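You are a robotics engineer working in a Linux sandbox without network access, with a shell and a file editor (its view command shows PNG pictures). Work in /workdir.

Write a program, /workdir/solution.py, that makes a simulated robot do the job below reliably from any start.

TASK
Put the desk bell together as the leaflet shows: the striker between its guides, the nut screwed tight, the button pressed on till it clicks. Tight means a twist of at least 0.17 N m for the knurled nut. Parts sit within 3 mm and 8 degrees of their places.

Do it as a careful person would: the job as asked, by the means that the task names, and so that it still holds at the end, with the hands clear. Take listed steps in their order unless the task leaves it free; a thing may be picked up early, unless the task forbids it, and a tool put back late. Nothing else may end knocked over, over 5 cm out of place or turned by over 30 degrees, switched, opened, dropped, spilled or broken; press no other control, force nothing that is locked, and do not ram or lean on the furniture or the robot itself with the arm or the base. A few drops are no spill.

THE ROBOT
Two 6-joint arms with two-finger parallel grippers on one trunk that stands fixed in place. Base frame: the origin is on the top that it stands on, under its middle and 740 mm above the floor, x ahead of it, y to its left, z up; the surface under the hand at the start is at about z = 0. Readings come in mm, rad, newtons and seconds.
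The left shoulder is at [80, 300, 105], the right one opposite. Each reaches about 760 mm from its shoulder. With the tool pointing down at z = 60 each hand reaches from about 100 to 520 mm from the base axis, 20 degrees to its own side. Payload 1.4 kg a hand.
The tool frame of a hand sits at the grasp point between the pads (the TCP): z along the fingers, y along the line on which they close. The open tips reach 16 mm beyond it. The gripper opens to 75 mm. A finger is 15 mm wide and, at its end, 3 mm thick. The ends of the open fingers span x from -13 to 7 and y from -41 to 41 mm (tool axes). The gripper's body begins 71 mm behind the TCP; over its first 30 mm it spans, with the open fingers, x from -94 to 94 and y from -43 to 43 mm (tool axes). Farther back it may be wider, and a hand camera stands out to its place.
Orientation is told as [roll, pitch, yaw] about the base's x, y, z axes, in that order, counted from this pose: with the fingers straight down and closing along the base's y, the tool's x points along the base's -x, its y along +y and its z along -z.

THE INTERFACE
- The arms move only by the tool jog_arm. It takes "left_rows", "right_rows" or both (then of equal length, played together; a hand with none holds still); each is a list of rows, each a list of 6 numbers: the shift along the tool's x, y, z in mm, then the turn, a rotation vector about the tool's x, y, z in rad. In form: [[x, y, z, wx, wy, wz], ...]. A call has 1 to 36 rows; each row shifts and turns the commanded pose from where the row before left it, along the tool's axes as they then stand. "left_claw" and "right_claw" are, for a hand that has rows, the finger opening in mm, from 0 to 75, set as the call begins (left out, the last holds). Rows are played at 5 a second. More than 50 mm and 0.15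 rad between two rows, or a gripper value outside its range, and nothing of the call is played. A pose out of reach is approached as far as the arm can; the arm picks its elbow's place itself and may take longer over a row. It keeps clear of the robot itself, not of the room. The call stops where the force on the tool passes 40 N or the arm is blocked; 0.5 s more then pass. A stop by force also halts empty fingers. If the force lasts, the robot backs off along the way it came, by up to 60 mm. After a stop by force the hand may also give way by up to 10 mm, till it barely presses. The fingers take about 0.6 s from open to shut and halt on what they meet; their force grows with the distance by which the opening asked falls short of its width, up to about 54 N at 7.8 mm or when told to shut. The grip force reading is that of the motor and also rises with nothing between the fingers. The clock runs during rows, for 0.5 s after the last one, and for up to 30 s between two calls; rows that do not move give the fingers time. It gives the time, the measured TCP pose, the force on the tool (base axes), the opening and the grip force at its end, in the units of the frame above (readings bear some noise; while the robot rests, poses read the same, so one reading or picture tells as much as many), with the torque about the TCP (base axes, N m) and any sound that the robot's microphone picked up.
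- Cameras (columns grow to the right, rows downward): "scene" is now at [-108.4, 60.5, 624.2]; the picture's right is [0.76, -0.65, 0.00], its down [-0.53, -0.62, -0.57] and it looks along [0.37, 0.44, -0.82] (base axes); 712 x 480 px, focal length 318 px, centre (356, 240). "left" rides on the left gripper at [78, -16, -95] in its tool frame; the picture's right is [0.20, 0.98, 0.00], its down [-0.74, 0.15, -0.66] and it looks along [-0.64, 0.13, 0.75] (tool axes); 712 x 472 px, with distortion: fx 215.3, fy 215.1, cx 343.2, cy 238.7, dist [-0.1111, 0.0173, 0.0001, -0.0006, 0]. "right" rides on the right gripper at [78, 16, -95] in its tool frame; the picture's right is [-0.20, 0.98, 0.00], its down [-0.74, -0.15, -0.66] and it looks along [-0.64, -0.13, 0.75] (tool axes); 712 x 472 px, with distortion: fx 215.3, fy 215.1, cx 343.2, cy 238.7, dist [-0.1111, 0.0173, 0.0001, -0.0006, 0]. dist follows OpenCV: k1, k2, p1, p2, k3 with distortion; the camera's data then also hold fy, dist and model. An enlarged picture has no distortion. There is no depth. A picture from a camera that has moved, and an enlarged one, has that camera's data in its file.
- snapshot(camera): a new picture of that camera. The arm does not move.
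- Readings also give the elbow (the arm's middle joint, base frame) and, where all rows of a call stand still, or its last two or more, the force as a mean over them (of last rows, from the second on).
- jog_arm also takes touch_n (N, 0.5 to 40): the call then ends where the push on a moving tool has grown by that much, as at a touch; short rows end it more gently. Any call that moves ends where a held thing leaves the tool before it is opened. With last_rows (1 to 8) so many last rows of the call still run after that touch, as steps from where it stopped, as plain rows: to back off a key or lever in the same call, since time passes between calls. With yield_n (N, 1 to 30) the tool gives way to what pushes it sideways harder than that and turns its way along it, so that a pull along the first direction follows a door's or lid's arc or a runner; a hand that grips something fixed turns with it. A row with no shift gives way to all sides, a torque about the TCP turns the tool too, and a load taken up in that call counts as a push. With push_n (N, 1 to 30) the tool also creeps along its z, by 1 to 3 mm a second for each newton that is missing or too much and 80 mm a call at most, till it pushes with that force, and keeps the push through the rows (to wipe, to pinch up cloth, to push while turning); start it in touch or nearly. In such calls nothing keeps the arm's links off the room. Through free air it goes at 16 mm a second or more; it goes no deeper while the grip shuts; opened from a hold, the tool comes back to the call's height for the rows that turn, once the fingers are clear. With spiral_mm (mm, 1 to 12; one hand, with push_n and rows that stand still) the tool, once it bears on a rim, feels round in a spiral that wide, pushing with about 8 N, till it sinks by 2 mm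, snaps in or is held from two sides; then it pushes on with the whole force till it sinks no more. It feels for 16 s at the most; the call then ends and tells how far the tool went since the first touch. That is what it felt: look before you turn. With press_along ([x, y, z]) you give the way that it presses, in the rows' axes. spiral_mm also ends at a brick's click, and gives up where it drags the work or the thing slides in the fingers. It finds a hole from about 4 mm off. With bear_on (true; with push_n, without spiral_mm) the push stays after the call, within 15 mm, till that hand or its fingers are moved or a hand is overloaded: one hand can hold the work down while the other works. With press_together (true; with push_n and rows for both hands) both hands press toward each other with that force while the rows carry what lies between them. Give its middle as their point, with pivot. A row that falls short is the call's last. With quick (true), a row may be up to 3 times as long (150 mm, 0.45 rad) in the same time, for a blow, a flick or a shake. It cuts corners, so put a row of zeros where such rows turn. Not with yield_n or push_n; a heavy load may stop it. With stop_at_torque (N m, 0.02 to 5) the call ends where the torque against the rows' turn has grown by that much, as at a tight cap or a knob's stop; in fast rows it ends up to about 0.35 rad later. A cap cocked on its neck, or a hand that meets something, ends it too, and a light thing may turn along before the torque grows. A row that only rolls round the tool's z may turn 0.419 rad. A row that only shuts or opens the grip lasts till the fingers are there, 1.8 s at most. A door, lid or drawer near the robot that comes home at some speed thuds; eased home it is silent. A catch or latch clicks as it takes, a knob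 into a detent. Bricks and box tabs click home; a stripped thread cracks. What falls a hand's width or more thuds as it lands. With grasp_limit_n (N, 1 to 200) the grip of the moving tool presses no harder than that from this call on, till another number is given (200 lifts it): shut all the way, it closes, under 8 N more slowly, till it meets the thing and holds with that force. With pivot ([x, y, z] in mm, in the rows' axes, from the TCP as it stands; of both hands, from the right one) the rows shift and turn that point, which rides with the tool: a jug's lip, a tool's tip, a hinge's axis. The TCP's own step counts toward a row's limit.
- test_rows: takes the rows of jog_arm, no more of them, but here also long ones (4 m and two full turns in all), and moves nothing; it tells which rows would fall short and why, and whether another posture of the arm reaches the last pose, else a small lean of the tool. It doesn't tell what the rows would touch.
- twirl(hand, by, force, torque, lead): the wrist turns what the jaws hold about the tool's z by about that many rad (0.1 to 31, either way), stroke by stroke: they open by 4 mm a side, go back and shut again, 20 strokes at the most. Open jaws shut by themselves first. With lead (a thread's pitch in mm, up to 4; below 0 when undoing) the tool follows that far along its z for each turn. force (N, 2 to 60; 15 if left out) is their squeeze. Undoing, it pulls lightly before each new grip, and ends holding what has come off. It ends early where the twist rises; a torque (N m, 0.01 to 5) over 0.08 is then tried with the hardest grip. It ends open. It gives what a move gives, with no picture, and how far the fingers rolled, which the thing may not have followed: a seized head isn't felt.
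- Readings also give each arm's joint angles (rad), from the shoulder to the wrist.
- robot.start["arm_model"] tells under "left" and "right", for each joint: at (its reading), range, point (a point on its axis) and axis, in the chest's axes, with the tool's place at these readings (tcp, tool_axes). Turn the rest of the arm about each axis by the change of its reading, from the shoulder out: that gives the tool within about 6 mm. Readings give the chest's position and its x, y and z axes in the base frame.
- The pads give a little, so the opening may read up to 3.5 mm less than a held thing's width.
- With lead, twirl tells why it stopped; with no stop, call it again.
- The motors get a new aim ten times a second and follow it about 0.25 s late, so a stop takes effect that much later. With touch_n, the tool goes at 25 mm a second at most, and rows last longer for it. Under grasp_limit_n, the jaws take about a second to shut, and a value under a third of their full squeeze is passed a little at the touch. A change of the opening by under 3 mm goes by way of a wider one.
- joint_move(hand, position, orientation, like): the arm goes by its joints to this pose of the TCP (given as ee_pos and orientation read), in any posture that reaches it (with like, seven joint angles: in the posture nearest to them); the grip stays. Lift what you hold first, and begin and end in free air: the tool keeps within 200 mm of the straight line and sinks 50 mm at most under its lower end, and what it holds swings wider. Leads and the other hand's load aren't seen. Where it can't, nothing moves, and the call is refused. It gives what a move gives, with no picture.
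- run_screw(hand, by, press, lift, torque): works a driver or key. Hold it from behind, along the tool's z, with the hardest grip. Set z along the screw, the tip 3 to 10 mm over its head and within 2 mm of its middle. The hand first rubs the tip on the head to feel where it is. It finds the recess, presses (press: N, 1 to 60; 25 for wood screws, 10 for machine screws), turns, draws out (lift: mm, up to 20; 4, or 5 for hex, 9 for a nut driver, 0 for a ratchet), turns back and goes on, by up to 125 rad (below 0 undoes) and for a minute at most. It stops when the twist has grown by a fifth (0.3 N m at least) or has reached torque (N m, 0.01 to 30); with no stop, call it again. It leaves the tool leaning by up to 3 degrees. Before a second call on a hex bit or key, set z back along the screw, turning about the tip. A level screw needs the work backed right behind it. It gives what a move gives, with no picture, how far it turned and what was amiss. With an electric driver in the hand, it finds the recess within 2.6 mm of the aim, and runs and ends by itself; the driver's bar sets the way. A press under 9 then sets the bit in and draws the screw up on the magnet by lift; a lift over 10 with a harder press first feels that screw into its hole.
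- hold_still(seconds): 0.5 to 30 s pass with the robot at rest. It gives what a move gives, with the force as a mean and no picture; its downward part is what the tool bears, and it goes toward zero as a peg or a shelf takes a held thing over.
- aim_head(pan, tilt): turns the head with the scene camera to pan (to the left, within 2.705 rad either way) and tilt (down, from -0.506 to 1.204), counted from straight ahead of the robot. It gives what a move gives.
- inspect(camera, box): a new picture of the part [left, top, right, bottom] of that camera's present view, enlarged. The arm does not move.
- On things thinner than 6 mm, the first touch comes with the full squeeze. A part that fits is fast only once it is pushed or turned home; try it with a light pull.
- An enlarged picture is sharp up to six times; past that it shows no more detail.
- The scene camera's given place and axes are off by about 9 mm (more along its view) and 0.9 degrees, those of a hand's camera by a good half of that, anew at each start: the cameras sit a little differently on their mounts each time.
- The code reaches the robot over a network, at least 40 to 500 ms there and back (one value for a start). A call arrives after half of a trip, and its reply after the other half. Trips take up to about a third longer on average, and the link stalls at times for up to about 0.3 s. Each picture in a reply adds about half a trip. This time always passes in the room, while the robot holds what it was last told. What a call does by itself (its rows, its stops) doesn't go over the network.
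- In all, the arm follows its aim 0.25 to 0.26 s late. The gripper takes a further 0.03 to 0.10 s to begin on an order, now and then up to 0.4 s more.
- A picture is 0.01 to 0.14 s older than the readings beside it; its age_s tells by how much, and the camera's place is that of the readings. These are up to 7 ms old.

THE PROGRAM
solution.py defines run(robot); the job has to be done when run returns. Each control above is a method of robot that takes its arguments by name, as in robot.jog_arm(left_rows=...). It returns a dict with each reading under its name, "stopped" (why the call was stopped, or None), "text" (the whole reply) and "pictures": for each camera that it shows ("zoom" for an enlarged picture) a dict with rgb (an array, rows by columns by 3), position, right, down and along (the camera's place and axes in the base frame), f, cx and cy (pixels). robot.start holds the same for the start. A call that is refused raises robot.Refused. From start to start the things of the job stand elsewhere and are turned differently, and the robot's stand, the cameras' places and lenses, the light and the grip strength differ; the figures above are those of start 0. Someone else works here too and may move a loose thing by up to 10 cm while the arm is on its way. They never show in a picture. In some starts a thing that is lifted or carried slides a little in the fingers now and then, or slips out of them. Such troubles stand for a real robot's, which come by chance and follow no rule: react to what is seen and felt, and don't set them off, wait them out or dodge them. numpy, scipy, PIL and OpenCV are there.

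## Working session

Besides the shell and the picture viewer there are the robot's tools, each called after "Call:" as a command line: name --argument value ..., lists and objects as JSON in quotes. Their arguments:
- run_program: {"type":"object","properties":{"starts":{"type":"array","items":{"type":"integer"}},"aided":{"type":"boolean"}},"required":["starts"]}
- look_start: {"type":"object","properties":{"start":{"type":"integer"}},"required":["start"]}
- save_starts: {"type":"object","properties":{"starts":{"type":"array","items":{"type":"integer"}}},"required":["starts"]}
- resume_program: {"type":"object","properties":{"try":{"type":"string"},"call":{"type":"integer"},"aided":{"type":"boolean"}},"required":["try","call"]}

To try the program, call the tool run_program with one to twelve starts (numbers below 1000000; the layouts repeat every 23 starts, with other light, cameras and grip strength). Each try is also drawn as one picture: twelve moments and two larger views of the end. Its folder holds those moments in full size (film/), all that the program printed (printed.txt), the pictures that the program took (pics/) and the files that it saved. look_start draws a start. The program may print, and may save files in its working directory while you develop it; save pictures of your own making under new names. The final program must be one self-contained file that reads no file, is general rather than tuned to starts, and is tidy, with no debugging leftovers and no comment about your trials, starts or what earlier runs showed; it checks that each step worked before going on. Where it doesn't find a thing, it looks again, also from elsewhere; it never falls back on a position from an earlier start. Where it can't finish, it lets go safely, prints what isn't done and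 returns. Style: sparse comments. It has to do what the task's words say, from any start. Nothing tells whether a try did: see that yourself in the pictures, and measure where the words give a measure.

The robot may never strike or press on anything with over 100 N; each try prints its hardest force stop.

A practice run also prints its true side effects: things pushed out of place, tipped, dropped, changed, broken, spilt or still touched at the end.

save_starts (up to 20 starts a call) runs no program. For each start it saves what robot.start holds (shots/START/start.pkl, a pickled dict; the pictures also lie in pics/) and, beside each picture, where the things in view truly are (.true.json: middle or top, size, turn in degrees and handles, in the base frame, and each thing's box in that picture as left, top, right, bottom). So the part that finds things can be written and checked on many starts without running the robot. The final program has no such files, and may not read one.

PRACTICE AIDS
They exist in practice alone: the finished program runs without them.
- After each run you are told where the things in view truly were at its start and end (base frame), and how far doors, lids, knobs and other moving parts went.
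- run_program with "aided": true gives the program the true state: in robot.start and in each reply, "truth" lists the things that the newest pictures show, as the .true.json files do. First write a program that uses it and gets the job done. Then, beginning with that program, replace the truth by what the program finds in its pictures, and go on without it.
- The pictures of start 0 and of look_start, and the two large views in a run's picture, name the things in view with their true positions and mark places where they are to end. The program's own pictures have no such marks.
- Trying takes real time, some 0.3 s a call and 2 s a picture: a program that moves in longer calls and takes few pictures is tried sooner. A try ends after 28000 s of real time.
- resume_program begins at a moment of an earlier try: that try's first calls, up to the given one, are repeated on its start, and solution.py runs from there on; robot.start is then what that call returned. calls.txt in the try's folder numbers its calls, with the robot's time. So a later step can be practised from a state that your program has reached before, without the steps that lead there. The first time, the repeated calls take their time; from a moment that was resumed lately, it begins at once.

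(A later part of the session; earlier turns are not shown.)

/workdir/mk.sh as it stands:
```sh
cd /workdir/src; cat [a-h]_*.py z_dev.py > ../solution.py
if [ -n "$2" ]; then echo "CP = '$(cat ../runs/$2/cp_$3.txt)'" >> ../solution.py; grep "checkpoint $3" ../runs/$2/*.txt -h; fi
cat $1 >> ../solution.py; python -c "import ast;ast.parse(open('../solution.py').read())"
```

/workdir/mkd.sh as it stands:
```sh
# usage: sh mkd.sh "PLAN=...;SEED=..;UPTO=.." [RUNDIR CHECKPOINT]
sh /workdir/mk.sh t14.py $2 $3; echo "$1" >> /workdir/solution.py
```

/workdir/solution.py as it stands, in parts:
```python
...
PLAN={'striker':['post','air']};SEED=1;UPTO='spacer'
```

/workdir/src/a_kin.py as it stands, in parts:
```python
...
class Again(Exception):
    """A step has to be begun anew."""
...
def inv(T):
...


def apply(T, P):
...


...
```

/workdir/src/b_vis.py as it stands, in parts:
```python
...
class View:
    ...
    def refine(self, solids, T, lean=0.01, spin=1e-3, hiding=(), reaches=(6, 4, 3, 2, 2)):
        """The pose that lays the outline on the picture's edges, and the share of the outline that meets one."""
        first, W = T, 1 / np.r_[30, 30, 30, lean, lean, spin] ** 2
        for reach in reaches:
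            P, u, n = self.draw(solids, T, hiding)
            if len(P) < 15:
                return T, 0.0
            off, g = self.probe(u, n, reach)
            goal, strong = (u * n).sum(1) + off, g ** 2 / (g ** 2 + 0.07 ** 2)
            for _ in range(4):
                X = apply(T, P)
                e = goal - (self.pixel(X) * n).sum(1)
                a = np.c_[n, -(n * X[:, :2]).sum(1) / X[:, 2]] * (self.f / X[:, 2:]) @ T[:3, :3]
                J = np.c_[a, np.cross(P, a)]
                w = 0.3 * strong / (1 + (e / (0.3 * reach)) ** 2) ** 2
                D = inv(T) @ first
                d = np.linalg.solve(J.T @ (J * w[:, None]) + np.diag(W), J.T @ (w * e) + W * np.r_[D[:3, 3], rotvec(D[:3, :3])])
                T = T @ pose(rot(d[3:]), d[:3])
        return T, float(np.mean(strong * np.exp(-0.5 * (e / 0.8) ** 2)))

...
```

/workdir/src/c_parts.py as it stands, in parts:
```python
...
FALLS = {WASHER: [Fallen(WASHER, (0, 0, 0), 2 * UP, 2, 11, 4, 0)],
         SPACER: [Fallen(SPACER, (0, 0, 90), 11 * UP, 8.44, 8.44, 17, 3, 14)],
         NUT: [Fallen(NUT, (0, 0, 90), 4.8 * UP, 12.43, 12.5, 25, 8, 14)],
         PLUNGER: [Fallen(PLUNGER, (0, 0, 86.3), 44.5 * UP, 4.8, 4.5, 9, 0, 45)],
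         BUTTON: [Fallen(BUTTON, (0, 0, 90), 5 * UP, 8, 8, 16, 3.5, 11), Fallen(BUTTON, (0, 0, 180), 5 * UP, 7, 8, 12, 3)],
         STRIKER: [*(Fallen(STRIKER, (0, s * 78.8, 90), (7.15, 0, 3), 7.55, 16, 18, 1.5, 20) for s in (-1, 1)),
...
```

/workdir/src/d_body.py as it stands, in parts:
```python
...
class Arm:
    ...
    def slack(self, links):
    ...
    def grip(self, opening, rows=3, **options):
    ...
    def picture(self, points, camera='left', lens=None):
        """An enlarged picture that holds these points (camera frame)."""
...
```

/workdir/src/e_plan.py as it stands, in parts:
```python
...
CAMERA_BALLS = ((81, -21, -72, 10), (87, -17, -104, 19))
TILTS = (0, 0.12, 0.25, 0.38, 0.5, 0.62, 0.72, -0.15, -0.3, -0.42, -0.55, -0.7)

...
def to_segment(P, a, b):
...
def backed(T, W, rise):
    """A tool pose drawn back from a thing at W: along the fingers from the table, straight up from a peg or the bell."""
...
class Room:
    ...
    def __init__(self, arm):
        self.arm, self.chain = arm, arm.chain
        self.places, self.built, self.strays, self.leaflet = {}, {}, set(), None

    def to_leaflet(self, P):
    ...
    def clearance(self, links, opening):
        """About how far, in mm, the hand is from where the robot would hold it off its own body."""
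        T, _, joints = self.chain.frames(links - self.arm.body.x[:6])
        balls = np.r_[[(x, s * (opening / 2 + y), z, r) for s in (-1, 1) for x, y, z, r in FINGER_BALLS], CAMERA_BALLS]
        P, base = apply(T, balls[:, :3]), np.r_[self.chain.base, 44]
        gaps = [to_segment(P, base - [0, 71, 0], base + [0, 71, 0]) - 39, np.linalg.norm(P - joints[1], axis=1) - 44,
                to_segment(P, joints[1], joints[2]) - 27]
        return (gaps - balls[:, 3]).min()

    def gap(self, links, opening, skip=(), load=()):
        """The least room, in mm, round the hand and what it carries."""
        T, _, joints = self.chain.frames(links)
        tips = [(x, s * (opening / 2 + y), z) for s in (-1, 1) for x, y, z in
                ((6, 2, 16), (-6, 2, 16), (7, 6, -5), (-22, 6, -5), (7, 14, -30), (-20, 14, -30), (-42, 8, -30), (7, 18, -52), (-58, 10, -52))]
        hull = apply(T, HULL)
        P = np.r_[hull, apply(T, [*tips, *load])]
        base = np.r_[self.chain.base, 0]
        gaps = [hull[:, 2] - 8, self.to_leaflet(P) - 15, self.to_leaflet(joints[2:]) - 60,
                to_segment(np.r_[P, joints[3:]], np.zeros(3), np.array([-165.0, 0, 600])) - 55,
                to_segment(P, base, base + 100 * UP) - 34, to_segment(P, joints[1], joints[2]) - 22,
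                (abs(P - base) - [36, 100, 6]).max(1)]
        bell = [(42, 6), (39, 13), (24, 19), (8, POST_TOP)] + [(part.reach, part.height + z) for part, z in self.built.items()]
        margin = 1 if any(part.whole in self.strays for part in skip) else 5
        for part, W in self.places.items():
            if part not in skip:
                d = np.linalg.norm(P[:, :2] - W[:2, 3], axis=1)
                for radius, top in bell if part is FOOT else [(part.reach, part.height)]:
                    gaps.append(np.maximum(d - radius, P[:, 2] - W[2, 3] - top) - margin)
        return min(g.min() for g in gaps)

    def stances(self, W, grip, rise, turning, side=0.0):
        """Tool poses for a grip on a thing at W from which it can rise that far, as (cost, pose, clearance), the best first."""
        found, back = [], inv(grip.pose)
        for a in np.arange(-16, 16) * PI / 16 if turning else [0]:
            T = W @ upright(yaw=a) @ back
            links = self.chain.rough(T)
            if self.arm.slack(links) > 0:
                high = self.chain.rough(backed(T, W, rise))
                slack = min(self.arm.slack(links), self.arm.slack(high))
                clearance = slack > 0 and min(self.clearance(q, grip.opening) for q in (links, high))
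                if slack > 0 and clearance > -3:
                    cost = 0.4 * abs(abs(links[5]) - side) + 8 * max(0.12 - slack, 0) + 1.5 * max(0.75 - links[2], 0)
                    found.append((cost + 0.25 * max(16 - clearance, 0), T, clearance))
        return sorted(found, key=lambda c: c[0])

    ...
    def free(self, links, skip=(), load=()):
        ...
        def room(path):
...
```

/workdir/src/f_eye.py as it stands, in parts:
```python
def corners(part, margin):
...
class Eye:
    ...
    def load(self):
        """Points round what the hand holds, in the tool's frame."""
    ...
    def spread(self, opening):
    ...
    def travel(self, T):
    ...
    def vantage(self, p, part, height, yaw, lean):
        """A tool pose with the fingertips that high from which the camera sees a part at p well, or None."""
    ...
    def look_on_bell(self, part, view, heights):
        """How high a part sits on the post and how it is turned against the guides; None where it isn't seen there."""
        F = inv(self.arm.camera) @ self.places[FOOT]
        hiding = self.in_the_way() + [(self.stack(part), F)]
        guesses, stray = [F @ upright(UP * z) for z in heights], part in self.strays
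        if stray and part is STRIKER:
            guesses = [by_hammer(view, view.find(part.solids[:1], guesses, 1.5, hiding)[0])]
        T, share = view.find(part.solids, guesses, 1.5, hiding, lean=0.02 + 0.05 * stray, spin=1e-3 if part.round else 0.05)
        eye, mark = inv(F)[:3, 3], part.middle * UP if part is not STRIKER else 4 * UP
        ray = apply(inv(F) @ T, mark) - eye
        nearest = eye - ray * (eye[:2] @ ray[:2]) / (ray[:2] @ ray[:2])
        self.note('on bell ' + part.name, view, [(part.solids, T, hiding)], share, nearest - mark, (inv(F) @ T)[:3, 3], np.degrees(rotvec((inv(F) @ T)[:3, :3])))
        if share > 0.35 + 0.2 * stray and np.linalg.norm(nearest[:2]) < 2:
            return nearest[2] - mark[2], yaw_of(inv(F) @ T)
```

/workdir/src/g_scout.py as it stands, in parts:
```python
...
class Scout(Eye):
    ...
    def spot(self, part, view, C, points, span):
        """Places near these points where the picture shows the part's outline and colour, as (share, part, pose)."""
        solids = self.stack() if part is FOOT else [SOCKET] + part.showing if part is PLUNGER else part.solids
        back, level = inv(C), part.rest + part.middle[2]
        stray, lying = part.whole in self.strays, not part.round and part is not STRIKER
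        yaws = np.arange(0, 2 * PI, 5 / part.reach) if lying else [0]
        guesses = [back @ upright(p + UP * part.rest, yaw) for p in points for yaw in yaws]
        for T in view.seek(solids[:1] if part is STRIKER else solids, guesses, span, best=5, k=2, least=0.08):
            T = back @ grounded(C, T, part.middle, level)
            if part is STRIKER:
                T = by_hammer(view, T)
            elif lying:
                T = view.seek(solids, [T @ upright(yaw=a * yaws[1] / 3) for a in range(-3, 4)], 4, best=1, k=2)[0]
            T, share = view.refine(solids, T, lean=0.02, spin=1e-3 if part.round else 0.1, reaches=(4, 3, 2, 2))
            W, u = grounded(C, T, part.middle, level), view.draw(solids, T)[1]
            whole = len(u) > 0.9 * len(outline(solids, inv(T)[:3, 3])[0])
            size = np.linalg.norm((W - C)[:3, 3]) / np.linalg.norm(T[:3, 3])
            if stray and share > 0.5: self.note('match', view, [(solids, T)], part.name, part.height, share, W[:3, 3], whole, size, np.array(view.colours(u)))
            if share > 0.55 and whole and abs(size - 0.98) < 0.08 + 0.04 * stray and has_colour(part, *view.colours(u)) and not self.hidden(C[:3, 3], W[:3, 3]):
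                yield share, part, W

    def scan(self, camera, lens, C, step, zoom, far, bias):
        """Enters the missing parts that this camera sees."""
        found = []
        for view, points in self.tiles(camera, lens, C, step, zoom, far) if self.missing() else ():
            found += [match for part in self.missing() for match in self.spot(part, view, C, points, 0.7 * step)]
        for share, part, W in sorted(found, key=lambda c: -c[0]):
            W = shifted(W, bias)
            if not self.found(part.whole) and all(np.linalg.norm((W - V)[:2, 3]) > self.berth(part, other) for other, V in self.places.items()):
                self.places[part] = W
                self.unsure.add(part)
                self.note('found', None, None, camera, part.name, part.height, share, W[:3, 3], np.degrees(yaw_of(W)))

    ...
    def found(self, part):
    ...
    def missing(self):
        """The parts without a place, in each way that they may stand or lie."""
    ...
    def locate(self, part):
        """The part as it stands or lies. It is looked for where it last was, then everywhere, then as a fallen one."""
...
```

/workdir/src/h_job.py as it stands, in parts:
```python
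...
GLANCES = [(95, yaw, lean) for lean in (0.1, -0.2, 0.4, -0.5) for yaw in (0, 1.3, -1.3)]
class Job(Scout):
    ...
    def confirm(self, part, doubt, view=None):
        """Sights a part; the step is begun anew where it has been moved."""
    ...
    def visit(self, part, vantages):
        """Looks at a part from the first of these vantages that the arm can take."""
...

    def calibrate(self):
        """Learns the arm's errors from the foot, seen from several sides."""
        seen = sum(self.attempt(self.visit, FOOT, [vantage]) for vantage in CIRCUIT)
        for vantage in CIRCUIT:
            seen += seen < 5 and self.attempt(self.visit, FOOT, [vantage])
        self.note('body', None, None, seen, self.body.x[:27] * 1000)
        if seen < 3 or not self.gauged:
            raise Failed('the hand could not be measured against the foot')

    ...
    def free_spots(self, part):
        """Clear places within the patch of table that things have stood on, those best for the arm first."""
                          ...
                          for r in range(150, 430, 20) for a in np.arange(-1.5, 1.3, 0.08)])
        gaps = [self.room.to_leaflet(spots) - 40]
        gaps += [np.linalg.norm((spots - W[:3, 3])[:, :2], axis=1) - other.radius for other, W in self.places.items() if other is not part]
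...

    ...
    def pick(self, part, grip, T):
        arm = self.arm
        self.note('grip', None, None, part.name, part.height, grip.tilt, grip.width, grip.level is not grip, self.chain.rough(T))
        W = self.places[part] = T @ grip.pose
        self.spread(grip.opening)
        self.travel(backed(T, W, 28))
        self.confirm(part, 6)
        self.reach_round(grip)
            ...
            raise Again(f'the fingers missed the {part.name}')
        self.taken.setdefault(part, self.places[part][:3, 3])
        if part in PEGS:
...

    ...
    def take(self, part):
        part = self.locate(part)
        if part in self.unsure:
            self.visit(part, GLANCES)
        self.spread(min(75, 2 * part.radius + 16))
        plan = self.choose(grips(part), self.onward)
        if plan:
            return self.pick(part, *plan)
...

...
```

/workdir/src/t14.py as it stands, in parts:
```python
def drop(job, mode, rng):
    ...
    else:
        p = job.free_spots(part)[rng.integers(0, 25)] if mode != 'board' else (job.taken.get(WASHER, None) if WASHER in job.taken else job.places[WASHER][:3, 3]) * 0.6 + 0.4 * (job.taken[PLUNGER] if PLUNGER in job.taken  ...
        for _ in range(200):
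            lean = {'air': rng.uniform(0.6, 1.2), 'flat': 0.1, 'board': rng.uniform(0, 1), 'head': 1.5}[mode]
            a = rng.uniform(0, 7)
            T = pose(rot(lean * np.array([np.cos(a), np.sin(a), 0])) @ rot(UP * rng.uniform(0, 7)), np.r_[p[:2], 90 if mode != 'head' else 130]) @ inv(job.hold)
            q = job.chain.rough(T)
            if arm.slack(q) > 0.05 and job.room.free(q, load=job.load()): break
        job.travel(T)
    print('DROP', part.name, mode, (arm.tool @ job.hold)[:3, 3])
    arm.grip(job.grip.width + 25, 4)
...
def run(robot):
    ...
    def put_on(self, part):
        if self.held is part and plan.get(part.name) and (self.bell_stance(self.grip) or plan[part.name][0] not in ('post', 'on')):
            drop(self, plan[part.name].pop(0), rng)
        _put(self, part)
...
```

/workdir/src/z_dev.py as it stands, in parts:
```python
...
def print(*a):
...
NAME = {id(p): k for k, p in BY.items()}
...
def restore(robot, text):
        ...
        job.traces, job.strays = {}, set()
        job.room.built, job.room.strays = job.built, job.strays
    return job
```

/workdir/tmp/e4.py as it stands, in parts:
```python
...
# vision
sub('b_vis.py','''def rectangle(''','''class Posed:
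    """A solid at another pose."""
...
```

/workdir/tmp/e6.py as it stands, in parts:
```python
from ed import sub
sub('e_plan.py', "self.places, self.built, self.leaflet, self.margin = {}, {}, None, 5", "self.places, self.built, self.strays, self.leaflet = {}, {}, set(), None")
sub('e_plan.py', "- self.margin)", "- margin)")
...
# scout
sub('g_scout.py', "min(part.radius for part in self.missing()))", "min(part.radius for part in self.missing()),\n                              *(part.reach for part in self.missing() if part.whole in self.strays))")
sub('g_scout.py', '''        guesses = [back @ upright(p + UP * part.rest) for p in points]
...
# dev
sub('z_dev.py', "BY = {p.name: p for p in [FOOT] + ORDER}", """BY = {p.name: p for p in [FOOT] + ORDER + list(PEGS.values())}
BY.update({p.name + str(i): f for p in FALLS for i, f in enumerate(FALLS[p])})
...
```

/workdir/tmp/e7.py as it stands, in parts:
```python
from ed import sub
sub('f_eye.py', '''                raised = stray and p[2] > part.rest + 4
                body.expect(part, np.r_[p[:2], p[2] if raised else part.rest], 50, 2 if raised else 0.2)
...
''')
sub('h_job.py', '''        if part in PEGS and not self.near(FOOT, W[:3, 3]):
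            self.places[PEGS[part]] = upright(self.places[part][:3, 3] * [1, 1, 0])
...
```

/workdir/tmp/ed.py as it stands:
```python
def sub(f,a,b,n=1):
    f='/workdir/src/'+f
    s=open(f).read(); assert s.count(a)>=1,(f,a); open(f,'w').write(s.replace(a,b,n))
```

```bash
cd /workdir && cut -c1-200 runs/056_start251/log.txt
```

```text
checkpoint beforestriker after call 70
  79.6 [1] striker 0.631 True [351.16 598.02   0.01] -25.347 moved [-6.79  0.84  0.01] sur 0.184 scale 1.002
  79.6 grip striker 15 0 17.900 False [-0.9   0.64  1.42  1.09  1.57  1.4 ]
  85.9 [2] striker 0.756 True [352.35 598.85   0.  ] -24.816 moved [ 1.19  0.83 -0.01] sur 2.324 scale 1.003
  88.2 [3] striker 0.721 True [352.66 598.8    0.  ] -24.775 moved [ 0.31 -0.05  0.  ] sur 4.438 scale 1.006
  90.4 [4] striker 0.718 True [352.6  599.03   0.01] -25.382 moved [-0.07  0.23  0.01] sur 10.239 scale 1.005
  90.4 miss [ 1.81  4.57 -0.57] -4.398
 100.6 [5] striker 0.722 True [352.66 598.87   0.01] -24.863 moved [ 0.07 -0.16  0.  ] sur 1.874 scale 1.003
 100.6 miss [ 0.22 -0.62 -0.13] 0.247
 100.6 before [ 0.49 -0.47 -0.12]
 103.9 shut 17.100 17.100
 103.9 [6] held striker 0.748 d [ 0.38  0.83 -0.08] [ 0.73  0.85 -0.35] y -0.122 scale 1.000
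 106.5 [7] held striker 0.754 d [-0.    0.    0.03] [-0.38 -0.01 -0.34] y -0.120 scale 1.000
 119.0 [8] held striker 0.802 d [ 0.   -0.03  0.1 ] [ 0.26 -0.05  0.46] y -0.088 scale 1.001
 119.0 [9] foot 0.833 True [270.77 246.53   0.  ] 135.331 moved [ 0.51  0.23 -0.02] sur 0.232 scale 1.000
DROP striker post [264.82 243.36  60.37]
TRUTH bell striker [238.0, 194.0, 8.0] [33.0, 17.0, 15.0] 138.0
 128.0 AGAIN dropped
 128.0 lost striker 0.000 [264.99 243.51  76.31]
 130.2 [10] foot 0.774 True [270.81 246.81   0.01] 135.331 moved [0.04 0.27 0.  ] sur 2.041 scale 1.001
 130.2 [11] on bell striker 0.000 [ 0.01  0.06 11.17] [-5.47  0.78 -1.57] [  0.01  -0.03 172.5 ]
 135.7 [12] foot 0.773 True [270.92 246.8    0.03] 135.331 moved [ 0.11 -0.    0.02] sur 0.670 scale 1.001
 135.7 [13] foot 0.769 True [270.85 246.85   0.03] 135.331 moved [-0.07  0.05  0.01] sur 0.481 scale 1.001
 135.7 [14] on bell striker 0.969 [-1.2   1.45  1.25] [-1.45  1.28  0.42] [  -0.35    0.44 -135.  ]
 140.3 [15] foot 0.707 True [270.92 246.82   0.02] 135.331 moved [ 0.07 -0.02 -0.01] sur 0.255 scale 0.999
 140.3 [16] foot 0.706 True [270.92 246.84   0.02] 135.331 moved [ 0.    0.02 -0.  ] sur 0.095 scale 1.000
 140.3 [17] on bell striker 0.168 [ 0.03  0.   24.14] [ 0.3  -3.34 14.8 ] [  1.29  -0.36 -14.43]
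 144.4 [18] foot 0.747 True [271.19 246.8    0.03] 135.331 moved [ 0.27 -0.04  0.01] sur 1.837 scale 1.001
 144.4 [19] foot 0.737 True [271.18 246.82   0.04] 135.331 moved [-0.01  0.02  0.01] sur 0.468 scale 1.001
 144.4 [20] on bell striker 0.000 [-0.31 -0.35 13.42] [ 4.55 -4.51 -4.25] [ 0.31 -0.03 -0.01]
 148.0 [21] foot 0.740 True [270.92 246.76   0.04] 135.331 moved [-0.26 -0.06 -0.  ] sur 2.306 scale 1.002
 148.0 [22] foot 0.721 True [270.83 246.7    0.04] 135.331 moved [-0.09 -0.06  0.  ] sur 1.189 scale 1.002
 148.0 [23] on bell striker 0.997 [-0.39 -0.16 16.06] [ 1.76 -5.3   7.61] [  0.06  -0.14 -67.5 ]
 153.4 [24] foot 0.776 True [270.42 246.78   0.01] 135.331 moved [-0.42  0.08 -0.03] sur 7.757 scale 1.000
 153.4 [25] foot 0.744 True [270.35 246.8    0.01] 135.331 moved [-0.06  0.02  0.  ] sur 0.396 scale 1.000
 153.4 [26] on bell striker 0.191 [-0.02  0.02 17.51] [-0.94 -0.79 12.23] [ 2.65 -0.83 20.97]
 158.5 [27] foot 0.739 True [270.42 246.91   0.01] 135.331 moved [ 0.07  0.11 -0.01] sur 4.164 scale 1.002
 158.5 [28] foot 0.714 True [270.4  246.98   0.01] 135.331 moved [-0.02  0.07  0.  ] sur 1.259 scale 1.001
 158.5 [29] on bell striker 0.000 [0.08 0.24 9.96] [-5.3   1.97  0.94] [ -0.09   0.01 165.  ]
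 162.3 [30] foot 0.729 True [270.43 246.92   0.02] 135.331 moved [ 0.02 -0.06  0.01] sur 1.617 scale 1.002
 162.3 [31] foot 0.726 True [270.44 246.92   0.03] 135.331 moved [ 0.01 -0.    0.  ] sur 0.424 scale 1.002
 162.3 [32] on bell striker 0.233 [-1.08 -0.94 12.39] [-3.01  1.26  4.18] [-0.1  -0.14 -0.  ]
 162.3 AGAIN the striker does not sit right
 174.1 [33] match striker 15 0.618 [251.19 195.24   0.  ] True 0.983 [-0.65  1.    0.19  0.19]
 174.1 [34] match striker 15 0.619 [251.15 195.27   0.  ] True 0.984 [-0.65  1.    0.19  0.19]
 174.1 [35] match striker 18 0.524 [248.7  207.94   0.  ] True 0.899 [-0.68  0.86  0.13  0.18]
 174.1 [36] match striker 18 0.509 [244.19 200.23  -0.  ] True 0.984 [-0.64  0.96  0.17  0.19]
 174.1 [37] match striker 18 0.547 [248.22 204.02  -0.  ] True 0.972 [-0.65  0.81  0.09  0.2 ]
 174.1 [38] match striker 18 0.595 [252.22 188.12  -0.  ] True 0.954 [-0.23  0.1   0.09  0.19]
 174.1 [39] match striker 18 0.545 [248.2  204.04  -0.  ] True 0.973 [-0.65  0.81  0.09  0.2 ]
 174.1 [40] match striker 18 0.591 [252.94 188.33  -0.  ] True 0.954 [-0.23  0.12  0.1   0.18]
 174.1 [41] match striker 18 0.557 [393.45 224.65   0.  ] True 1.039 [-0.63  0.07  0.02  0.21]
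 174.1 [42] match striker 18 0.615 [394.48 225.71   0.  ] True 1.016 [-0.17 -0.03 -0.01  0.22]
 174.1 found left striker 15 0.619 [251.15 195.27   0.  ] 143.660
scan took 40.3
 197.1 [43] striker 0.772 True [249.94 193.99  -0.  ] 138.174 moved [-1.21 -1.28 -0.  ] sur 0.020 scale 0.999
 197.1 grip striker 15 -0.420 11.000 True [-0.05 -0.59  2.8   0.66  1.19  1.75]
 207.1 [44] striker 0.764 True [249.58 195.72   0.04] 138.473 moved [-0.37  1.73  0.04] sur 9.359 scale 1.009
 209.4 [45] striker 0.753 True [249.32 194.96   0.06] 138.374 moved [-0.26 -0.76  0.02] sur 16.895 scale 1.009
 211.8 [46] striker 0.775 True [249.36 195.15   0.1 ] 138.674 moved [0.04 0.2  0.04] sur 4.723 scale 1.010
 211.8 miss [0.3  0.57 1.16] -0.407
 211.8 before [ 0.19 -0.76  1.09]
 215.1 shut 9.900 30.000
 215.1 [47] held striker 0.716 d [ 0.04 -0.6   2.63] [-10.22   5.44  -0.69] y -1.319 scale 1.018
 217.7 [48] held striker 0.741 d [-0.3   0.    1.03] [-0.14 -0.53 -0.14] y -1.382 scale 1.008
DROP striker air [76.72 69.96 90.73]
TRUTH bell striker [76.0, -8.0, 8.0] [33.0, 17.0, 15.0] 90.0
 233.9 AGAIN dropped
 233.9 lost striker 0.000 [ 98.39  83.41 104.37]
 238.7 [49] match striker 15 0.711 [ 83.94 -13.54   0.  ] True 0.988 [-0.72  1.03  0.19  0.17]
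 238.7 [50] match striker 15 0.710 [ 83.94 -13.54   0.  ] True 0.988 [-0.72  1.03  0.19  0.17]
 238.7 [51] match striker 18 0.568 [111.33 -61.62   0.  ] True 0.920 [ 0.22 -0.01 -0.    0.17]
 238.7 [52] match striker 18 0.607 [ 121.44 -118.31    0.  ] True 0.977 [ 1.46 -0.02 -0.02  0.18]
 238.7 [53] match striker 18 0.525 [ 98.96 -59.87   0.  ] True 0.928 [ 1.39 -0.05 -0.01  0.21]
 238.7 [54] match striker 18 0.605 [ 122.54 -124.6     0.  ] True 1.020 [ 1.53 -0.04 -0.02  0.2 ]
 238.7 [55] match striker 18 0.611 [116.48 -90.33   0.  ] True 0.973 [ 1.48 -0.05 -0.02  0.21]
 238.7 [56] match striker 18 0.583 [83.83 -5.08 -0.  ] True 0.984 [-0.73  1.02  0.19  0.17]
 238.7 [57] match striker 18 0.583 [83.84 -5.08 -0.  ] True 0.984 [-0.73  1.02  0.19  0.17]
 238.7 [58] match striker 18 0.559 [ 84.49 -18.83  -0.  ] True 0.966 [-0.19  0.21  0.16  0.18]
 238.7 [59] match striker 18 0.505 [ 85.82 -18.54  -0.  ] True 0.963 [-0.17  0.19  0.14  0.18]
 238.7 [60] match striker 18 0.617 [113.26 -72.91   0.  ] True 0.893 [ 1.41 -0.02 -0.02  0.19]
 238.7 [61] match striker 18 0.583 [111.09 -60.61   0.  ] True 0.922 [ 0.2  -0.01 -0.01  0.16]
 238.7 [62] match striker 18 0.584 [111.15 -60.73   0.  ] True 0.928 [ 0.2  -0.01 -0.01  0.16]
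 238.7 [63] match striker 18 0.501 [111.54 -60.69   0.  ] True 0.910 [ 1.41 -0.03 -0.02  0.19]
 238.7 found left striker 15 0.711 [ 83.94 -13.54   0.  ] 90.134
scan took 41.9
 261.0 [64] striker 0.684 True [ 82.77 -12.56   0.02] 89.776 moved [-1.17  0.98  0.02] sur 0.668 scale 1.006
 261.0 grip striker 15 0 17.900 False [ 1.53  0.39  1.8   0.95  1.57 -0.24]
 263.5 TEXT jog_arm ["left hand out of reach, approached as far as the arm can: row 6 (row 6: the arm would meet the robot's body; short by 20.0 mm and 0.0 rad)"]
 264.3 AGAIN the arm was stopped on its way
 266.3 grip striker 15 0 17.900 False [ 1.53  0.39  1.8   0.95  1.57 -0.24]
 268.2 TEXT jog_arm ["left hand out of reach, approached as far as the arm can: row 5 (row 5: the arm would meet the robot's body; short by 20.0 mm and 0.0 rad)"]
 269.0 AGAIN the arm was stopped on its way
 271.0 grip striker 15 0 17.900 False [ 1.53  0.39  1.8   0.95  1.57 -0.24]
 272.8 TEXT jog_arm ["left hand out of reach, approached as far as the arm can: row 5 (row 5: the arm would meet the robot's body; short by 18.0 mm and 0.0 rad)"]
 273.6 AGAIN the arm was stopped on its way
 275.6 grip striker 15 0 17.900 False [ 1.53  0.39  1.8   0.95  1.57 -0.24]
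 277.4 TEXT jog_arm ["left hand out of reach, approached as far as the arm can: row 5 (row 5: the arm would meet the robot's body; short by 19.0 mm and 0.0 rad)"]
 278.3 AGAIN the arm was stopped on its way
 280.3 grip striker 15 0 17.900 False [ 1.53  0.39  1.8   0.95  1.57 -0.24]
 282.1 TEXT jog_arm ["left hand out of reach, approached as far as the arm can: row 5 (row 5: the arm would meet the robot's body; short by 20.0 mm and 0.0 rad)"]
 282.9 AGAIN the arm was stopped on its way
 284.9 grip striker 15 0 17.900 False [ 1.53  0.39  1.8   0.95  1.57 -0.24]
 286.8 TEXT jog_arm ["left hand out of reach, approached as far as the arm can: row 5 (row 5: the arm would meet the robot's body; short by 18.0 mm and 0.0 rad)"]
 287.6 AGAIN the arm was stopped on its way
 289.6 grip striker 15 0 17.900 False [ 1.53  0.39  1.8   0.95  1.57 -0.24]
 291.6 TEXT jog_arm ["left hand out of reach, approached as far as the arm can: row 5 (row 5: the arm would meet the robot's body; short by 19.0 mm and 0.0 rad)"]
 292.4 AGAIN the arm was stopped on its way
 294.4 grip striker 15 0 17.900 False [ 1.53  0.39  1.8   0.95  1.57 -0.24]
 296.2 TEXT jog_arm ["left hand out of reach, approached as far as the arm can: row 5 (row 5: the arm would meet the robot's body; short by 19.0 mm and 0.0 rad)"]
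 297.1 AGAIN the arm was stopped on its way
 299.1 grip striker 15 0 17.900 False [ 1.53  0.39  1.8   0.95  1.57 -0.24]
 300.9 TEXT jog_arm ["left hand out of reach, approached as far as the arm can: row 5 (row 5: the arm would meet the robot's body; short by 19.0 mm and 0.0 rad)"]
 301.7 AGAIN the arm was stopped on its way
 303.8 grip striker 15 0 17.900 False [ 1.53  0.39  1.8   0.95  1.57 -0.24]
 305.8 TEXT jog_arm ["left hand out of reach, approached as far as the arm can: row 5 (row 5: the arm would meet the robot's body; short by 19.0 mm and 0.0 rad)"]
 306.6 AGAIN the arm was stopped on its way
 308.6 grip striker 15 0 17.900 False [ 1.53  0.39  1.8   0.95  1.57 -0.24]
 310.4 TEXT jog_arm ["left hand out of reach, approached as far as the arm can: row 5 (row 5: the arm would meet the robot's body; short by 19.0 mm and 0.0 rad)"]
 311.2 AGAIN the arm was stopped on its way
 313.2 grip striker 15 0 17.900 False [ 1.53  0.39  1.8   0.95  1.57 -0.24]
 315.1 TEXT jog_arm ["left hand out of reach, approached as far as the arm can: row 5 (row 5: the arm would meet the robot's body; short by 19.0 mm and 0.0 rad)"]
 315.9 AGAIN the arm was stopped on its way
 317.9 grip striker 15 0 17.900 False [ 1.53  0.39  1.8   0.95  1.57 -0.24]
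 319.7 TEXT jog_arm ["left hand out of reach, approached as far as the arm can: row 5 (row 5: the arm would meet the robot's body; short by 21.0 mm and 0.0 rad)"]
 320.5 AGAIN the arm was stopped on its way
 322.6 grip striker 15 0 17.900 False [ 1.53  0.39  1.8   0.95  1.57 -0.24]
 324.4 TEXT jog_arm ["left hand out of reach, approached as far as the arm can: row 5 (row 5: the arm would meet the robot's body; short by 20.0 mm and 0.0 rad)"]
 325.2 AGAIN the arm was stopped on its way
 327.2 grip striker 15 0 17.900 False [ 1.53  0.39  1.8   0.95  1.57 -0.24]
 329.0 TEXT jog_arm ["left hand out of reach, approached as far as the arm can: row 5 (row 5: the arm would meet the robot's body; short by 18.0 mm and 0.0 rad)"]
 329.8 AGAIN the arm was stopped on its way
 331.9 grip striker 15 0 17.900 False [ 1.53  0.39  1.8   0.95  1.57 -0.24]
 333.6 TEXT jog_arm ["left hand out of reach, approached as far as the arm can: row 5 (row 5: the arm would meet the robot's body; short by 21.0 mm and 0.0 rad)"]
 334.5 AGAIN the arm was stopped on its way
 336.5 grip striker 15 0 17.900 False [ 1.53  0.39  1.8   0.95  1.57 -0.24]
 338.4 TEXT jog_arm ["left hand out of reach, approached as far as the arm can: row 5 (row 5: the arm would meet the robot's body; short by 19.0 mm and 0.0 rad)"]
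 339.2 AGAIN the arm was stopped on its way
 341.2 grip striker 15 0 17.900 False [ 1.53  0.39  1.8   0.95  1.57 -0.24]
 343.0 TEXT jog_arm ["left hand out of reach, approached as far as the arm can: row 5 (row 5: the arm would meet the robot's body; short by 19.0 mm and 0.0 rad)"]
 343.8 AGAIN the arm was stopped on its way
 345.9 grip striker 15 0 17.900 False [ 1.53  0.39  1.8   0.95  1.57 -0.24]
 347.7 TEXT jog_arm ["left hand out of reach, approached as far as the arm can: row 5 (row 5: the arm would meet the robot's body; short by 19.0 mm and 0.0 rad)"]
 348.5 AGAIN the arm was stopped on its way
 350.5 grip striker 15 0 17.900 False [ 1.53  0.39  1.8   0.95  1.57 -0.24]
 352.5 TEXT jog_arm ["left hand out of reach, approached as far as the arm can: row 5 (row 5: the arm would meet the robot's body; short by 19.0 mm and 0.0 rad)"]
 353.3 AGAIN the arm was stopped on its way
 355.4 grip striker 15 0 17.900 False [ 1.53  0.39  1.8   0.95  1.57 -0.24]
 357.2 TEXT jog_arm ["left hand out of reach, approached as far as the arm can: row 5 (row 5: the arm would meet the robot's body; short by 18.0 mm and 0.0 rad)"]
 358.0 AGAIN the arm was stopped on its way
 360.0 grip striker 15 0 17.900 False [ 1.53  0.39  1.8   0.95  1.57 -0.24]
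 361.8 TEXT jog_arm ["left hand out of reach, approached as far as the arm can: row 5 (row 5: the arm would meet the robot's body; short by 20.0 mm and 0.0 rad)"]
 362.6 AGAIN the arm was stopped on its way
 364.6 grip striker 15 0 17.900 False [ 1.53  0.39  1.8   0.95  1.57 -0.24]
 366.4 TEXT jog_arm ["left hand out of reach, approached as far as the arm can: row 5 (row 5: the arm would meet the robot's body; short by 20.0 mm and 0.0 rad)"]
 367.2 AGAIN the arm was stopped on its way
 369.3 grip striker 15 0 17.900 False [ 1.53  0.39  1.8   0.95  1.57 -0.24]
 371.1 TEXT jog_arm ["left hand out of reach, approached as far as the arm can: row 5 (row 5: the arm would meet the robot's body; short by 18.0 mm and 0.0 rad)"]
 371.9 AGAIN the arm was stopped on its way
 373.9 grip striker 15 0 17.900 False [ 1.53  0.39  1.8   0.95  1.57 -0.24]
 375.7 TEXT jog_arm ["left hand out of reach, approached as far as the arm can: row 5 (row 5: the arm would meet the robot's body; short by 19.0 mm and 0.0 rad)"]
 376.5 AGAIN the arm was stopped on its way
 378.6 grip striker 15 0 17.900 False [ 1.53  0.39  1.8   0.95  1.57 -0.24]
 380.4 TEXT jog_arm ["left hand out of reach, approached as far as the arm can: row 5 (row 5: the arm would meet the robot's body; short by 20.0 mm and 0.0 rad)"]
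 381.2 AGAIN the arm was stopped on its way
 383.2 grip striker 15 0 17.900 False [ 1.53  0.39  1.8   0.95  1.57 -0.24]
 385.0 TEXT jog_arm ["left hand out of reach, approached as far as the arm can: row 5 (row 5: the arm would meet the robot's body; short by 19.0 mm and 0.0 rad)"]
 385.8 AGAIN the arm was stopped on its way
FAILED the arm was stopped on its way
```

View /workdir/runs/056_start251/film.png

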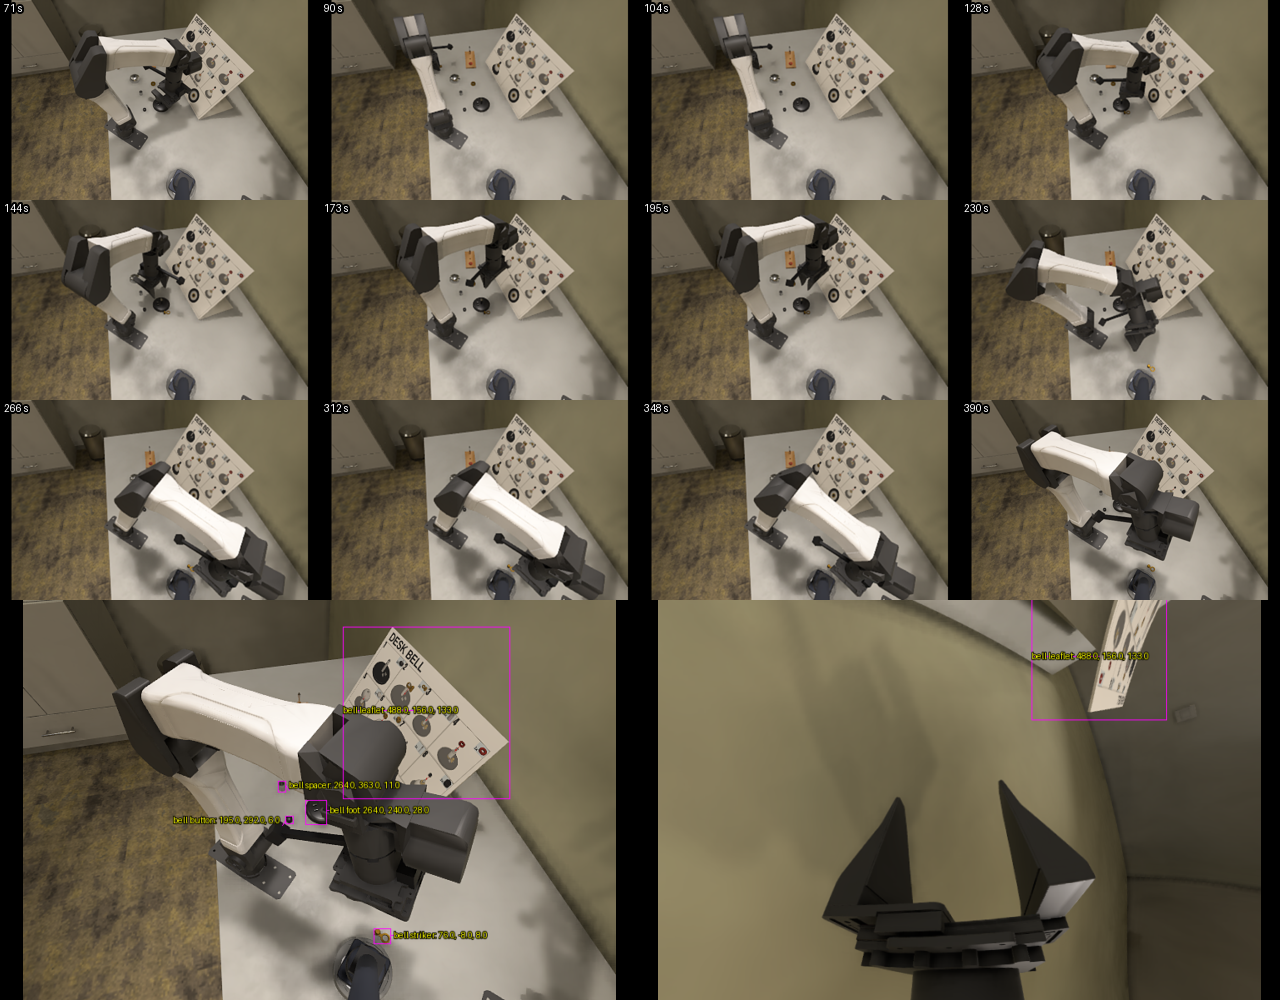

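```bash
cd /workdir && cat > tmp/e8.py <<'EOF'
from ed import sub
sub('b_vis.py', "return T, float(np.mean(strong * np.exp(-0.5 * (e / 0.8) ** 2)))", "return T, float(np.sum(strong * np.exp(-0.5 * (e / 0.8) ** 2)) / max(len(P), 100))")
sub('f_eye.py', "if share > 0.35 + 0.2 * stray and np.linalg.norm(nearest[:2]) < 2:", "if share > 0.35 + 0.2 * stray and np.linalg.norm(nearest[:2]) < 2 and np.linalg.norm((inv(F) @ T)[:2, 3]) < 4:")
sub('e_plan.py', "self.places, self.built, self.strays, self.leaflet = {}, {}, set(), None", "self.places, self.built, self.strays, self.leaflet, self.tried = {}, {}, set(), None, []")
sub('e_plan.py', "                to_segment(P, joints[1], joints[2]) - 27]\n        return (gaps - balls[:, 3]).min()", "                to_segment(P, joints[1], joints[2]) - 27, to_segment(P, *MAST) - 65]\n        return (gaps - balls[:, 3]).min()")
sub('e_plan.py', "np.zeros(3), np.array([-165.0, 0, 600])) - 55", "*MAST) - 55")
sub('e_plan.py', "TILTS = (", "MAST = np.array([(0, 0, 0), (-165.0, 0, 600)])\nTILTS = (")
sub('e_plan.py', '''                    found.append((cost + 0.25''', '''                    cost += 2 * sum(abs(T - B)[:3, :3].max() < 0.3 and abs(T - B).max() < 25 for B in self.tried)
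                    found.append((cost + 0.25''')
sub('h_job.py', '''        self.spread(grip.opening)
        self.travel(backed(T, W, 28))''', '''        self.room.tried.append(T)
        self.spread(grip.opening)
        self.travel(backed(T, W, 28))''')
sub('h_job.py', '''        self.taken.setdefault(part, self''', '''        self.room.tried.clear()
        self.taken.setdefault(part, self''')
sub('h_job.py', "gaps = [self.room.to_leaflet(spots) - 40]", "gaps = [self.room.to_leaflet(spots) - 40, np.linalg.norm(spots, axis=1) - 130]")
sub('h_job.py', '''        part = self.locate(part)
        if part in self.unsure:
            self.visit(part, GLANCES)
''', '''        part = self.locate(part)
        if part in self.unsure and part.whole in self.strays and part.whole in FALLS:
            part = self.identify(part)
        elif part in self.unsure:
            self.visit(part, GLANCES)
''')
sub('h_job.py', '''    def calibrate(self):''', '''    def identify(self, form):
        """Tells how a fallen part lies, from close looks from several sides."""
        part, p, matches = form.whole, apply(self.places.pop(form), form.middle) * [1, 1, 0], []
        self.unsure.remove(form)
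        self.traces[part] = p
        self.spread(5)
        for T in itertools.islice((T for glance in GLANCES for T in [self.vantage(p, part, *glance)] if T is not None), 3):
            self.travel(T)
            C = self.arm.camera
            view = self.arm.picture(apply(inv(C), p + corners(form, 25)))
            for way in (way for way in self.missing() if way.whole is part):
                matches += sorted(self.spot(way, view, C, [p], 22), key=lambda c: -c[0])[:1]
        self.note('identify', None, None, [(NAME[id(way)], round(share, 2)) for share, way, _ in matches])
        if not matches:
            raise Again(f'the {part.name} is not to be made out')
        _, form, self.places[form] = max(matches[::-1], key=lambda c: sum(share - 0.5 for share, way, _ in matches if way is c[1]))
        self.confirm(form, 12)
        return form

    def calibrate(self):''')
sub('z_dev.py', "job.room.built, job.room.strays = job.built, job.strays", "job.room.built, job.room.strays, job.room.tried = job.built, job.strays, []")
sub('g_scout.py', "if stray and share > 0.5: self.note('match', view, [(solids, T)], part.name, part.height,", "if stray and share > 0.55: self.note('match', view, [(solids, T)], NAME[id(part)],")
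sub('g_scout.py', "camera, part.name, part.height, share", "camera, NAME[id(part)], share")
sub('h_job.py', "part.name, part.height, grip.tilt", "NAME[id(part)], grip.tilt")
EOF
./py tmp/e8.py; cat > lg.py <<'EOF'
import sys,glob,re
pat=sys.argv[2] if len(sys.argv)>2 else 'x^'
for d in sorted(glob.glob(f'runs/{sys.argv[1]}*'),key=lambda d:(d.split('_')[0],int(d.split('start')[1]))):
    print('=====',d); last=None; n=0
    for l in open(d+'/log.txt'):
        l=l.rstrip()
        m=re.search(r'\d\] (?:held )?[a-z]+ (?:wide )?(0\.\d+)',l)
        if (re.search(r'AGAIN|SOUND|FAILED|DONE|Error|Traceback|  File|TEXT|DROP|TRUTH|identify|found left| grip |shut|took [1-9]\d\d|'+pat,l) and 'snap None' not in l and 'AGAIN dropped' not in l) or (m and float(m.group(1))<0.48 and 'match' not in l):
            n+=1
            if n<70: print(l[:200 if 'identify' in l else 125])
            last=l
    if n>=70: print('...',last)
EOF
sh mkd.sh "PLAN={'striker':['head','head'],'spacer':['air','post']};SEED=2;UPTO='washer'" 054_start251 beforestriker
```

```text
checkpoint beforestriker after call 70
```

Call:
resume_program --try "054_start251" --call 70 --aided true

```text
start 251: the program ran to its end; ended at 340 s after 192 calls; force stops 0; side effects: none; picture: runs/057_start251/film.png
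truly, at the start (base frame, mm): bell foot middle [311.0, 268.0, 28.0], turned 136.0 degrees; bell striker middle [356.0, 585.0, 8.0], turned -26.0 degrees; bell spacer middle [264.0, 363.0, 11.0], turned -169.0 degrees; fibre washer middle [471.0, 441.0, 16.0], turned -143.0 degrees; bell gong middle [330.0, 452.0, 14.0], turned 163.0 degrees; bell plunger middle [551.0, 501.0, 36.0], turned -143.0 degrees; knurled nut middle [355.0, 347.0, 5.0], turned 81.0 degrees; bell button middle [195.0, 292.0, 6.0], turned -112.0 degrees; bell parts board middle [511.0, 471.0, 13.0], turned -143.0 degrees
truly, at the end (base frame, mm): bell foot middle [263.0, 240.0, 28.0], turned 134.0 degrees; bell striker middle [257.0, 246.0, 21.0], turned 134.0 degrees; bell spacer middle [263.0, 241.0, 28.0], turned 139.0 degrees; bell gong middle [330.0, 452.0, 14.0], turned 163.0 degrees; knurled nut middle [355.0, 347.0, 5.0], turned 81.0 degrees; bell button middle [195.0, 292.0, 6.0], turned -112.0 degrees; bell leaflet middle [488.0, 156.0, 133.0], turned -128.0 degrees; bell parts board middle [511.0, 471.0, 13.0], turned -143.0 degrees
FAILED as planned
```

```bash
cd /workdir && python lg.py 057
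```

```text
===== runs/057_start251
  79.6 grip striker 0 17.900 False [-0.9   0.64  1.42  1.09  1.57  1.4 ]
 112.1 shut 17.100 17.100
 126.8 TEXT jog_arm ["left hand out of reach, approached as far as the arm can: row 16 (row 16: the arm would meet the robot'
 127.7 AGAIN the arm was stopped on its way
 133.3 TEXT jog_arm ['left hand out of reach, approached as far as the arm can: row 25 (row 25: joint 4 at its end (1 is at t
 134.1 AGAIN the arm was stopped on its way
 181.8 grip spacer 0 16.880 False [-0.34  0.05  2.17  0.93  1.57  0.06]
 192.5 shut 15.900 16.500
DROP spacer air [276.27 381.07  91.69]
TRUTH bell spacer [248.0, 436.0, 8.0] [17.0, 16.0, 22.0] 129.0
 216.6 found left spacer0 0.684 [253.7  441.88   0.  ] 39.204
 237.9 identify [('spacer0', 0.77), ('spacer0', 0.59), ('spacer0', 0.79)]
 240.0 grip spacer0 0.500 16.880 False [-0.64 -0.34  2.57  0.42  1.59  0.04]
 253.2 shut 16.200 15.900
 271.8 AGAIN the spacer had to be stood up
 281.2 found left spacer 0.726 [232.75 455.72   0.  ] 0.000
 301.4 identify [('spacer', 0.8)]
 303.3 grip spacer 0 16.880 False [-0.74  0.09  2.12  0.93  1.57  0.05]
 316.4 shut 15.900 17.200
DROP spacer post [267.82 247.3   60.09]
TRUTH bell spacer [263.0, 241.0, 28.0] [17.0, 16.0, 22.0] 139.0
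FAILED as planned
```

```bash
cd /workdir && cat > tmp/e9.py <<'EOF'
from ed import sub
sub('t14.py', "for _ in range(200):", "for _ in range(600):")
sub('t14.py', "'head': 1.5}", "'head': rng.uniform(1.2, 1.7)}")
sub('t14.py', "90 if mode != 'head' else 130]", "80 if mode != 'head' else 100]")
sub('t14.py', "if arm.slack(q) > 0.05 and job.room.free(q, load=job.load()): break", "if arm.slack(q) > 0.12 and job.room.free(q, load=job.load()) and job.room.clearance(q, 30) > 50: break")
sub('t14.py', "    print('DROP'", "    PLAN[part.name].pop(0)\n    print('DROP'")
sub('t14.py', "plan[part.name].pop(0), rng)", "plan[part.name][0], rng)")
sub('t14.py', "p = job.free_spots(part)[rng.integers(0, 25)]", "p = [s for s in job.free_spots(part) if s[0] > 230 and s[1] > 100][rng.integers(0, 15)]")
EOF
./py tmp/e9.py; sh mkd.sh "PLAN={'striker':['head'],'washer':['air'],'nut':['head'],'plunger':['air'],'button':['head']}"
```

```text
(no output)
```

Call:
run_program --starts '[300,301,302,303]' --aided true

```text
start 300: the program ran to its end; ended at 204 s after 103 calls; force stops 0; side effects: none; picture: runs/058_start300/film.png
truly, at the start (base frame, mm): bell foot middle [280.0, 373.0, 28.0], turned -81.0 degrees; bell striker middle [419.0, 412.0, 8.0], turned 60.0 degrees; bell spacer middle [530.0, 391.0, 11.0], turned -171.0 degrees; fibre washer middle [490.0, 491.0, 16.0], turned -152.0 degrees; bell gong middle [242.0, 221.0, 14.0], turned 153.0 degrees; bell plunger middle [578.0, 538.0, 36.0], turned -152.0 degrees; knurled nut middle [311.0, 278.0, 5.0], turned -50.0 degrees; bell button middle [144.0, 317.0, 6.0], turned -152.0 degrees; bell parts board middle [534.0, 515.0, 13.0], turned -152.0 degrees
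truly, at the end (base frame, mm): bell foot middle [280.0, 373.0, 28.0], turned -81.0 degrees; bell striker middle [508.0, 296.0, 4.0], turned 174.0 degrees; bell spacer middle [530.0, 391.0, 11.0], turned -171.0 degrees; bell gong middle [242.0, 221.0, 14.0], turned 153.0 degrees; bell plunger middle [578.0, 538.0, 36.0], turned -152.0 degrees; knurled nut middle [311.0, 278.0, 5.0], turned -50.0 degrees; bell button middle [144.0, 317.0, 6.0], turned -152.0 degrees; bell leaflet middle [606.0, 225.0, 133.0], turned -130.0 degrees; bell parts board middle [534.0, 515.0, 13.0], turned -152.0 degrees
FAILED the striker is out of reach

start 301: the program ran to its end; ended at 184 s after 119 calls; force stops 0; side effects: none; picture: runs/058_start301/film.png
truly, at the start (base frame, mm): bell foot middle [413.0, 333.0, 28.0], turned 160.0 degrees; bell striker middle [418.0, 502.0, 8.0], turned -34.0 degrees; bell spacer middle [273.0, 352.0, 11.0], turned 157.0 degrees; fibre washer middle [490.0, 439.0, 16.0], turned -155.0 degrees; bell gong middle [307.0, 270.0, 14.0], turned -77.0 degrees; bell plunger middle [581.0, 480.0, 36.0], turned -155.0 degrees; knurled nut middle [230.0, 397.0, 5.0], turned -108.0 degrees; bell button middle [128.0, 243.0, 6.0], turned -107.0 degrees; bell parts board middle [536.0, 460.0, 13.0], turned -155.0 degrees
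truly, at the end (base frame, mm): bell foot middle [413.0, 333.0, 28.0], turned 160.0 degrees; bell striker middle [406.0, 390.0, 9.0], turned 76.0 degrees; bell spacer middle [273.0, 352.0, 11.0], turned 157.0 degrees; fibre washer middle [490.0, 439.0, 16.0], turned -155.0 degrees; bell gong middle [307.0, 270.0, 14.0], turned -77.0 degrees; bell plunger middle [581.0, 480.0, 36.0], turned -155.0 degrees; knurled nut middle [230.0, 397.0, 5.0], turned -108.0 degrees; bell button middle [128.0, 243.0, 6.0], turned -107.0 degrees; bell parts board middle [536.0, 460.0, 13.0], turned -155.0 degrees; bell leaflet middle [563.0, 134.0, 133.0], turned -130.0 degrees
FAILED the striker is out of reach

start 302: the program ran to its end; ended at 3189 s after 3929 calls; force stops 0; side effects: none; picture: runs/058_start302/film.png
truly, at the start (base frame, mm): bell foot middle [350.0, 391.0, 28.0], turned -56.0 degrees; bell striker middle [315.0, 533.0, 8.0], turned -163.0 degrees; bell spacer middle [429.0, 475.0, 11.0], turned 80.0 degrees; fibre washer middle [512.0, 432.0, 16.0], turned -124.0 degrees; bell gong middle [239.0, 451.0, 14.0], turned 44.0 degrees; bell plunger middle [568.0, 514.0, 36.0], turned -124.0 degrees; knurled nut middle [269.0, 256.0, 5.0], turned -170.0 degrees; bell button middle [171.0, 179.0, 6.0], turned 106.0 degrees; bell parts board middle [540.0, 473.0, 13.0], turned -124.0 degrees
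truly, at the end (base frame, mm): bell foot middle [350.0, 391.0, 28.0], turned -56.0 degrees; bell striker middle [354.0, 384.0, 21.0], turned -57.0 degrees; bell spacer middle [350.0, 390.0, 28.0], turned -9.0 degrees; fibre washer middle [300.0, 604.0, 10.0], turned -64.0 degrees; bell gong middle [239.0, 451.0, 14.0], turned 44.0 degrees; knurled nut middle [269.0, 256.0, 5.0], turned -170.0 degrees; bell button middle [171.0, 179.0, 6.0], turned 106.0 degrees; bell parts board middle [540.0, 473.0, 13.0], turned -124.0 degrees; bell leaflet middle [587.0, 264.0, 133.0], turned -129.0 degrees
FAILED the washer is not to be made out

start 303: the program ran to its end; ended at 1172 s after 941 calls; force stops 0; side effects: none; picture: runs/058_start303/film.png
truly, at the start (base frame, mm): bell foot middle [406.0, 314.0, 28.0], turned 146.0 degrees; bell striker middle [445.0, 419.0, 8.0], turned -57.0 degrees; bell spacer middle [330.0, 610.0, 11.0], turned 2.0 degrees; bell gong middle [266.0, 244.0, 14.0], turned -13.0 degrees; knurled nut middle [224.0, 367.0, 5.0], turned 73.0 degrees; bell button middle [109.0, 219.0, 6.0], turned 23.0 degrees; bell leaflet middle [631.0, 203.0, 133.0], turned -133.0 degrees; bell parts board middle [557.0, 476.0, 13.0], turned -118.0 degrees
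truly, at the end (base frame, mm): bell foot middle [406.0, 314.0, 28.0], turned 145.0 degrees; bell striker middle [400.0, 318.0, 20.0], turned 145.0 degrees; bell spacer middle [406.0, 314.0, 28.0], turned 49.0 degrees; bell gong middle [405.0, 314.0, 31.0], turned 87.0 degrees; knurled nut middle [405.0, 314.0, 50.0], turned -146.0 degrees; bell button middle [109.0, 219.0, 6.0], turned 23.0 degrees; bell leaflet middle [631.0, 203.0, 133.0], turned -133.0 degrees; bell parts board middle [557.0, 476.0, 13.0], turned -119.0 degrees
FAILED the foot is not where it was
```

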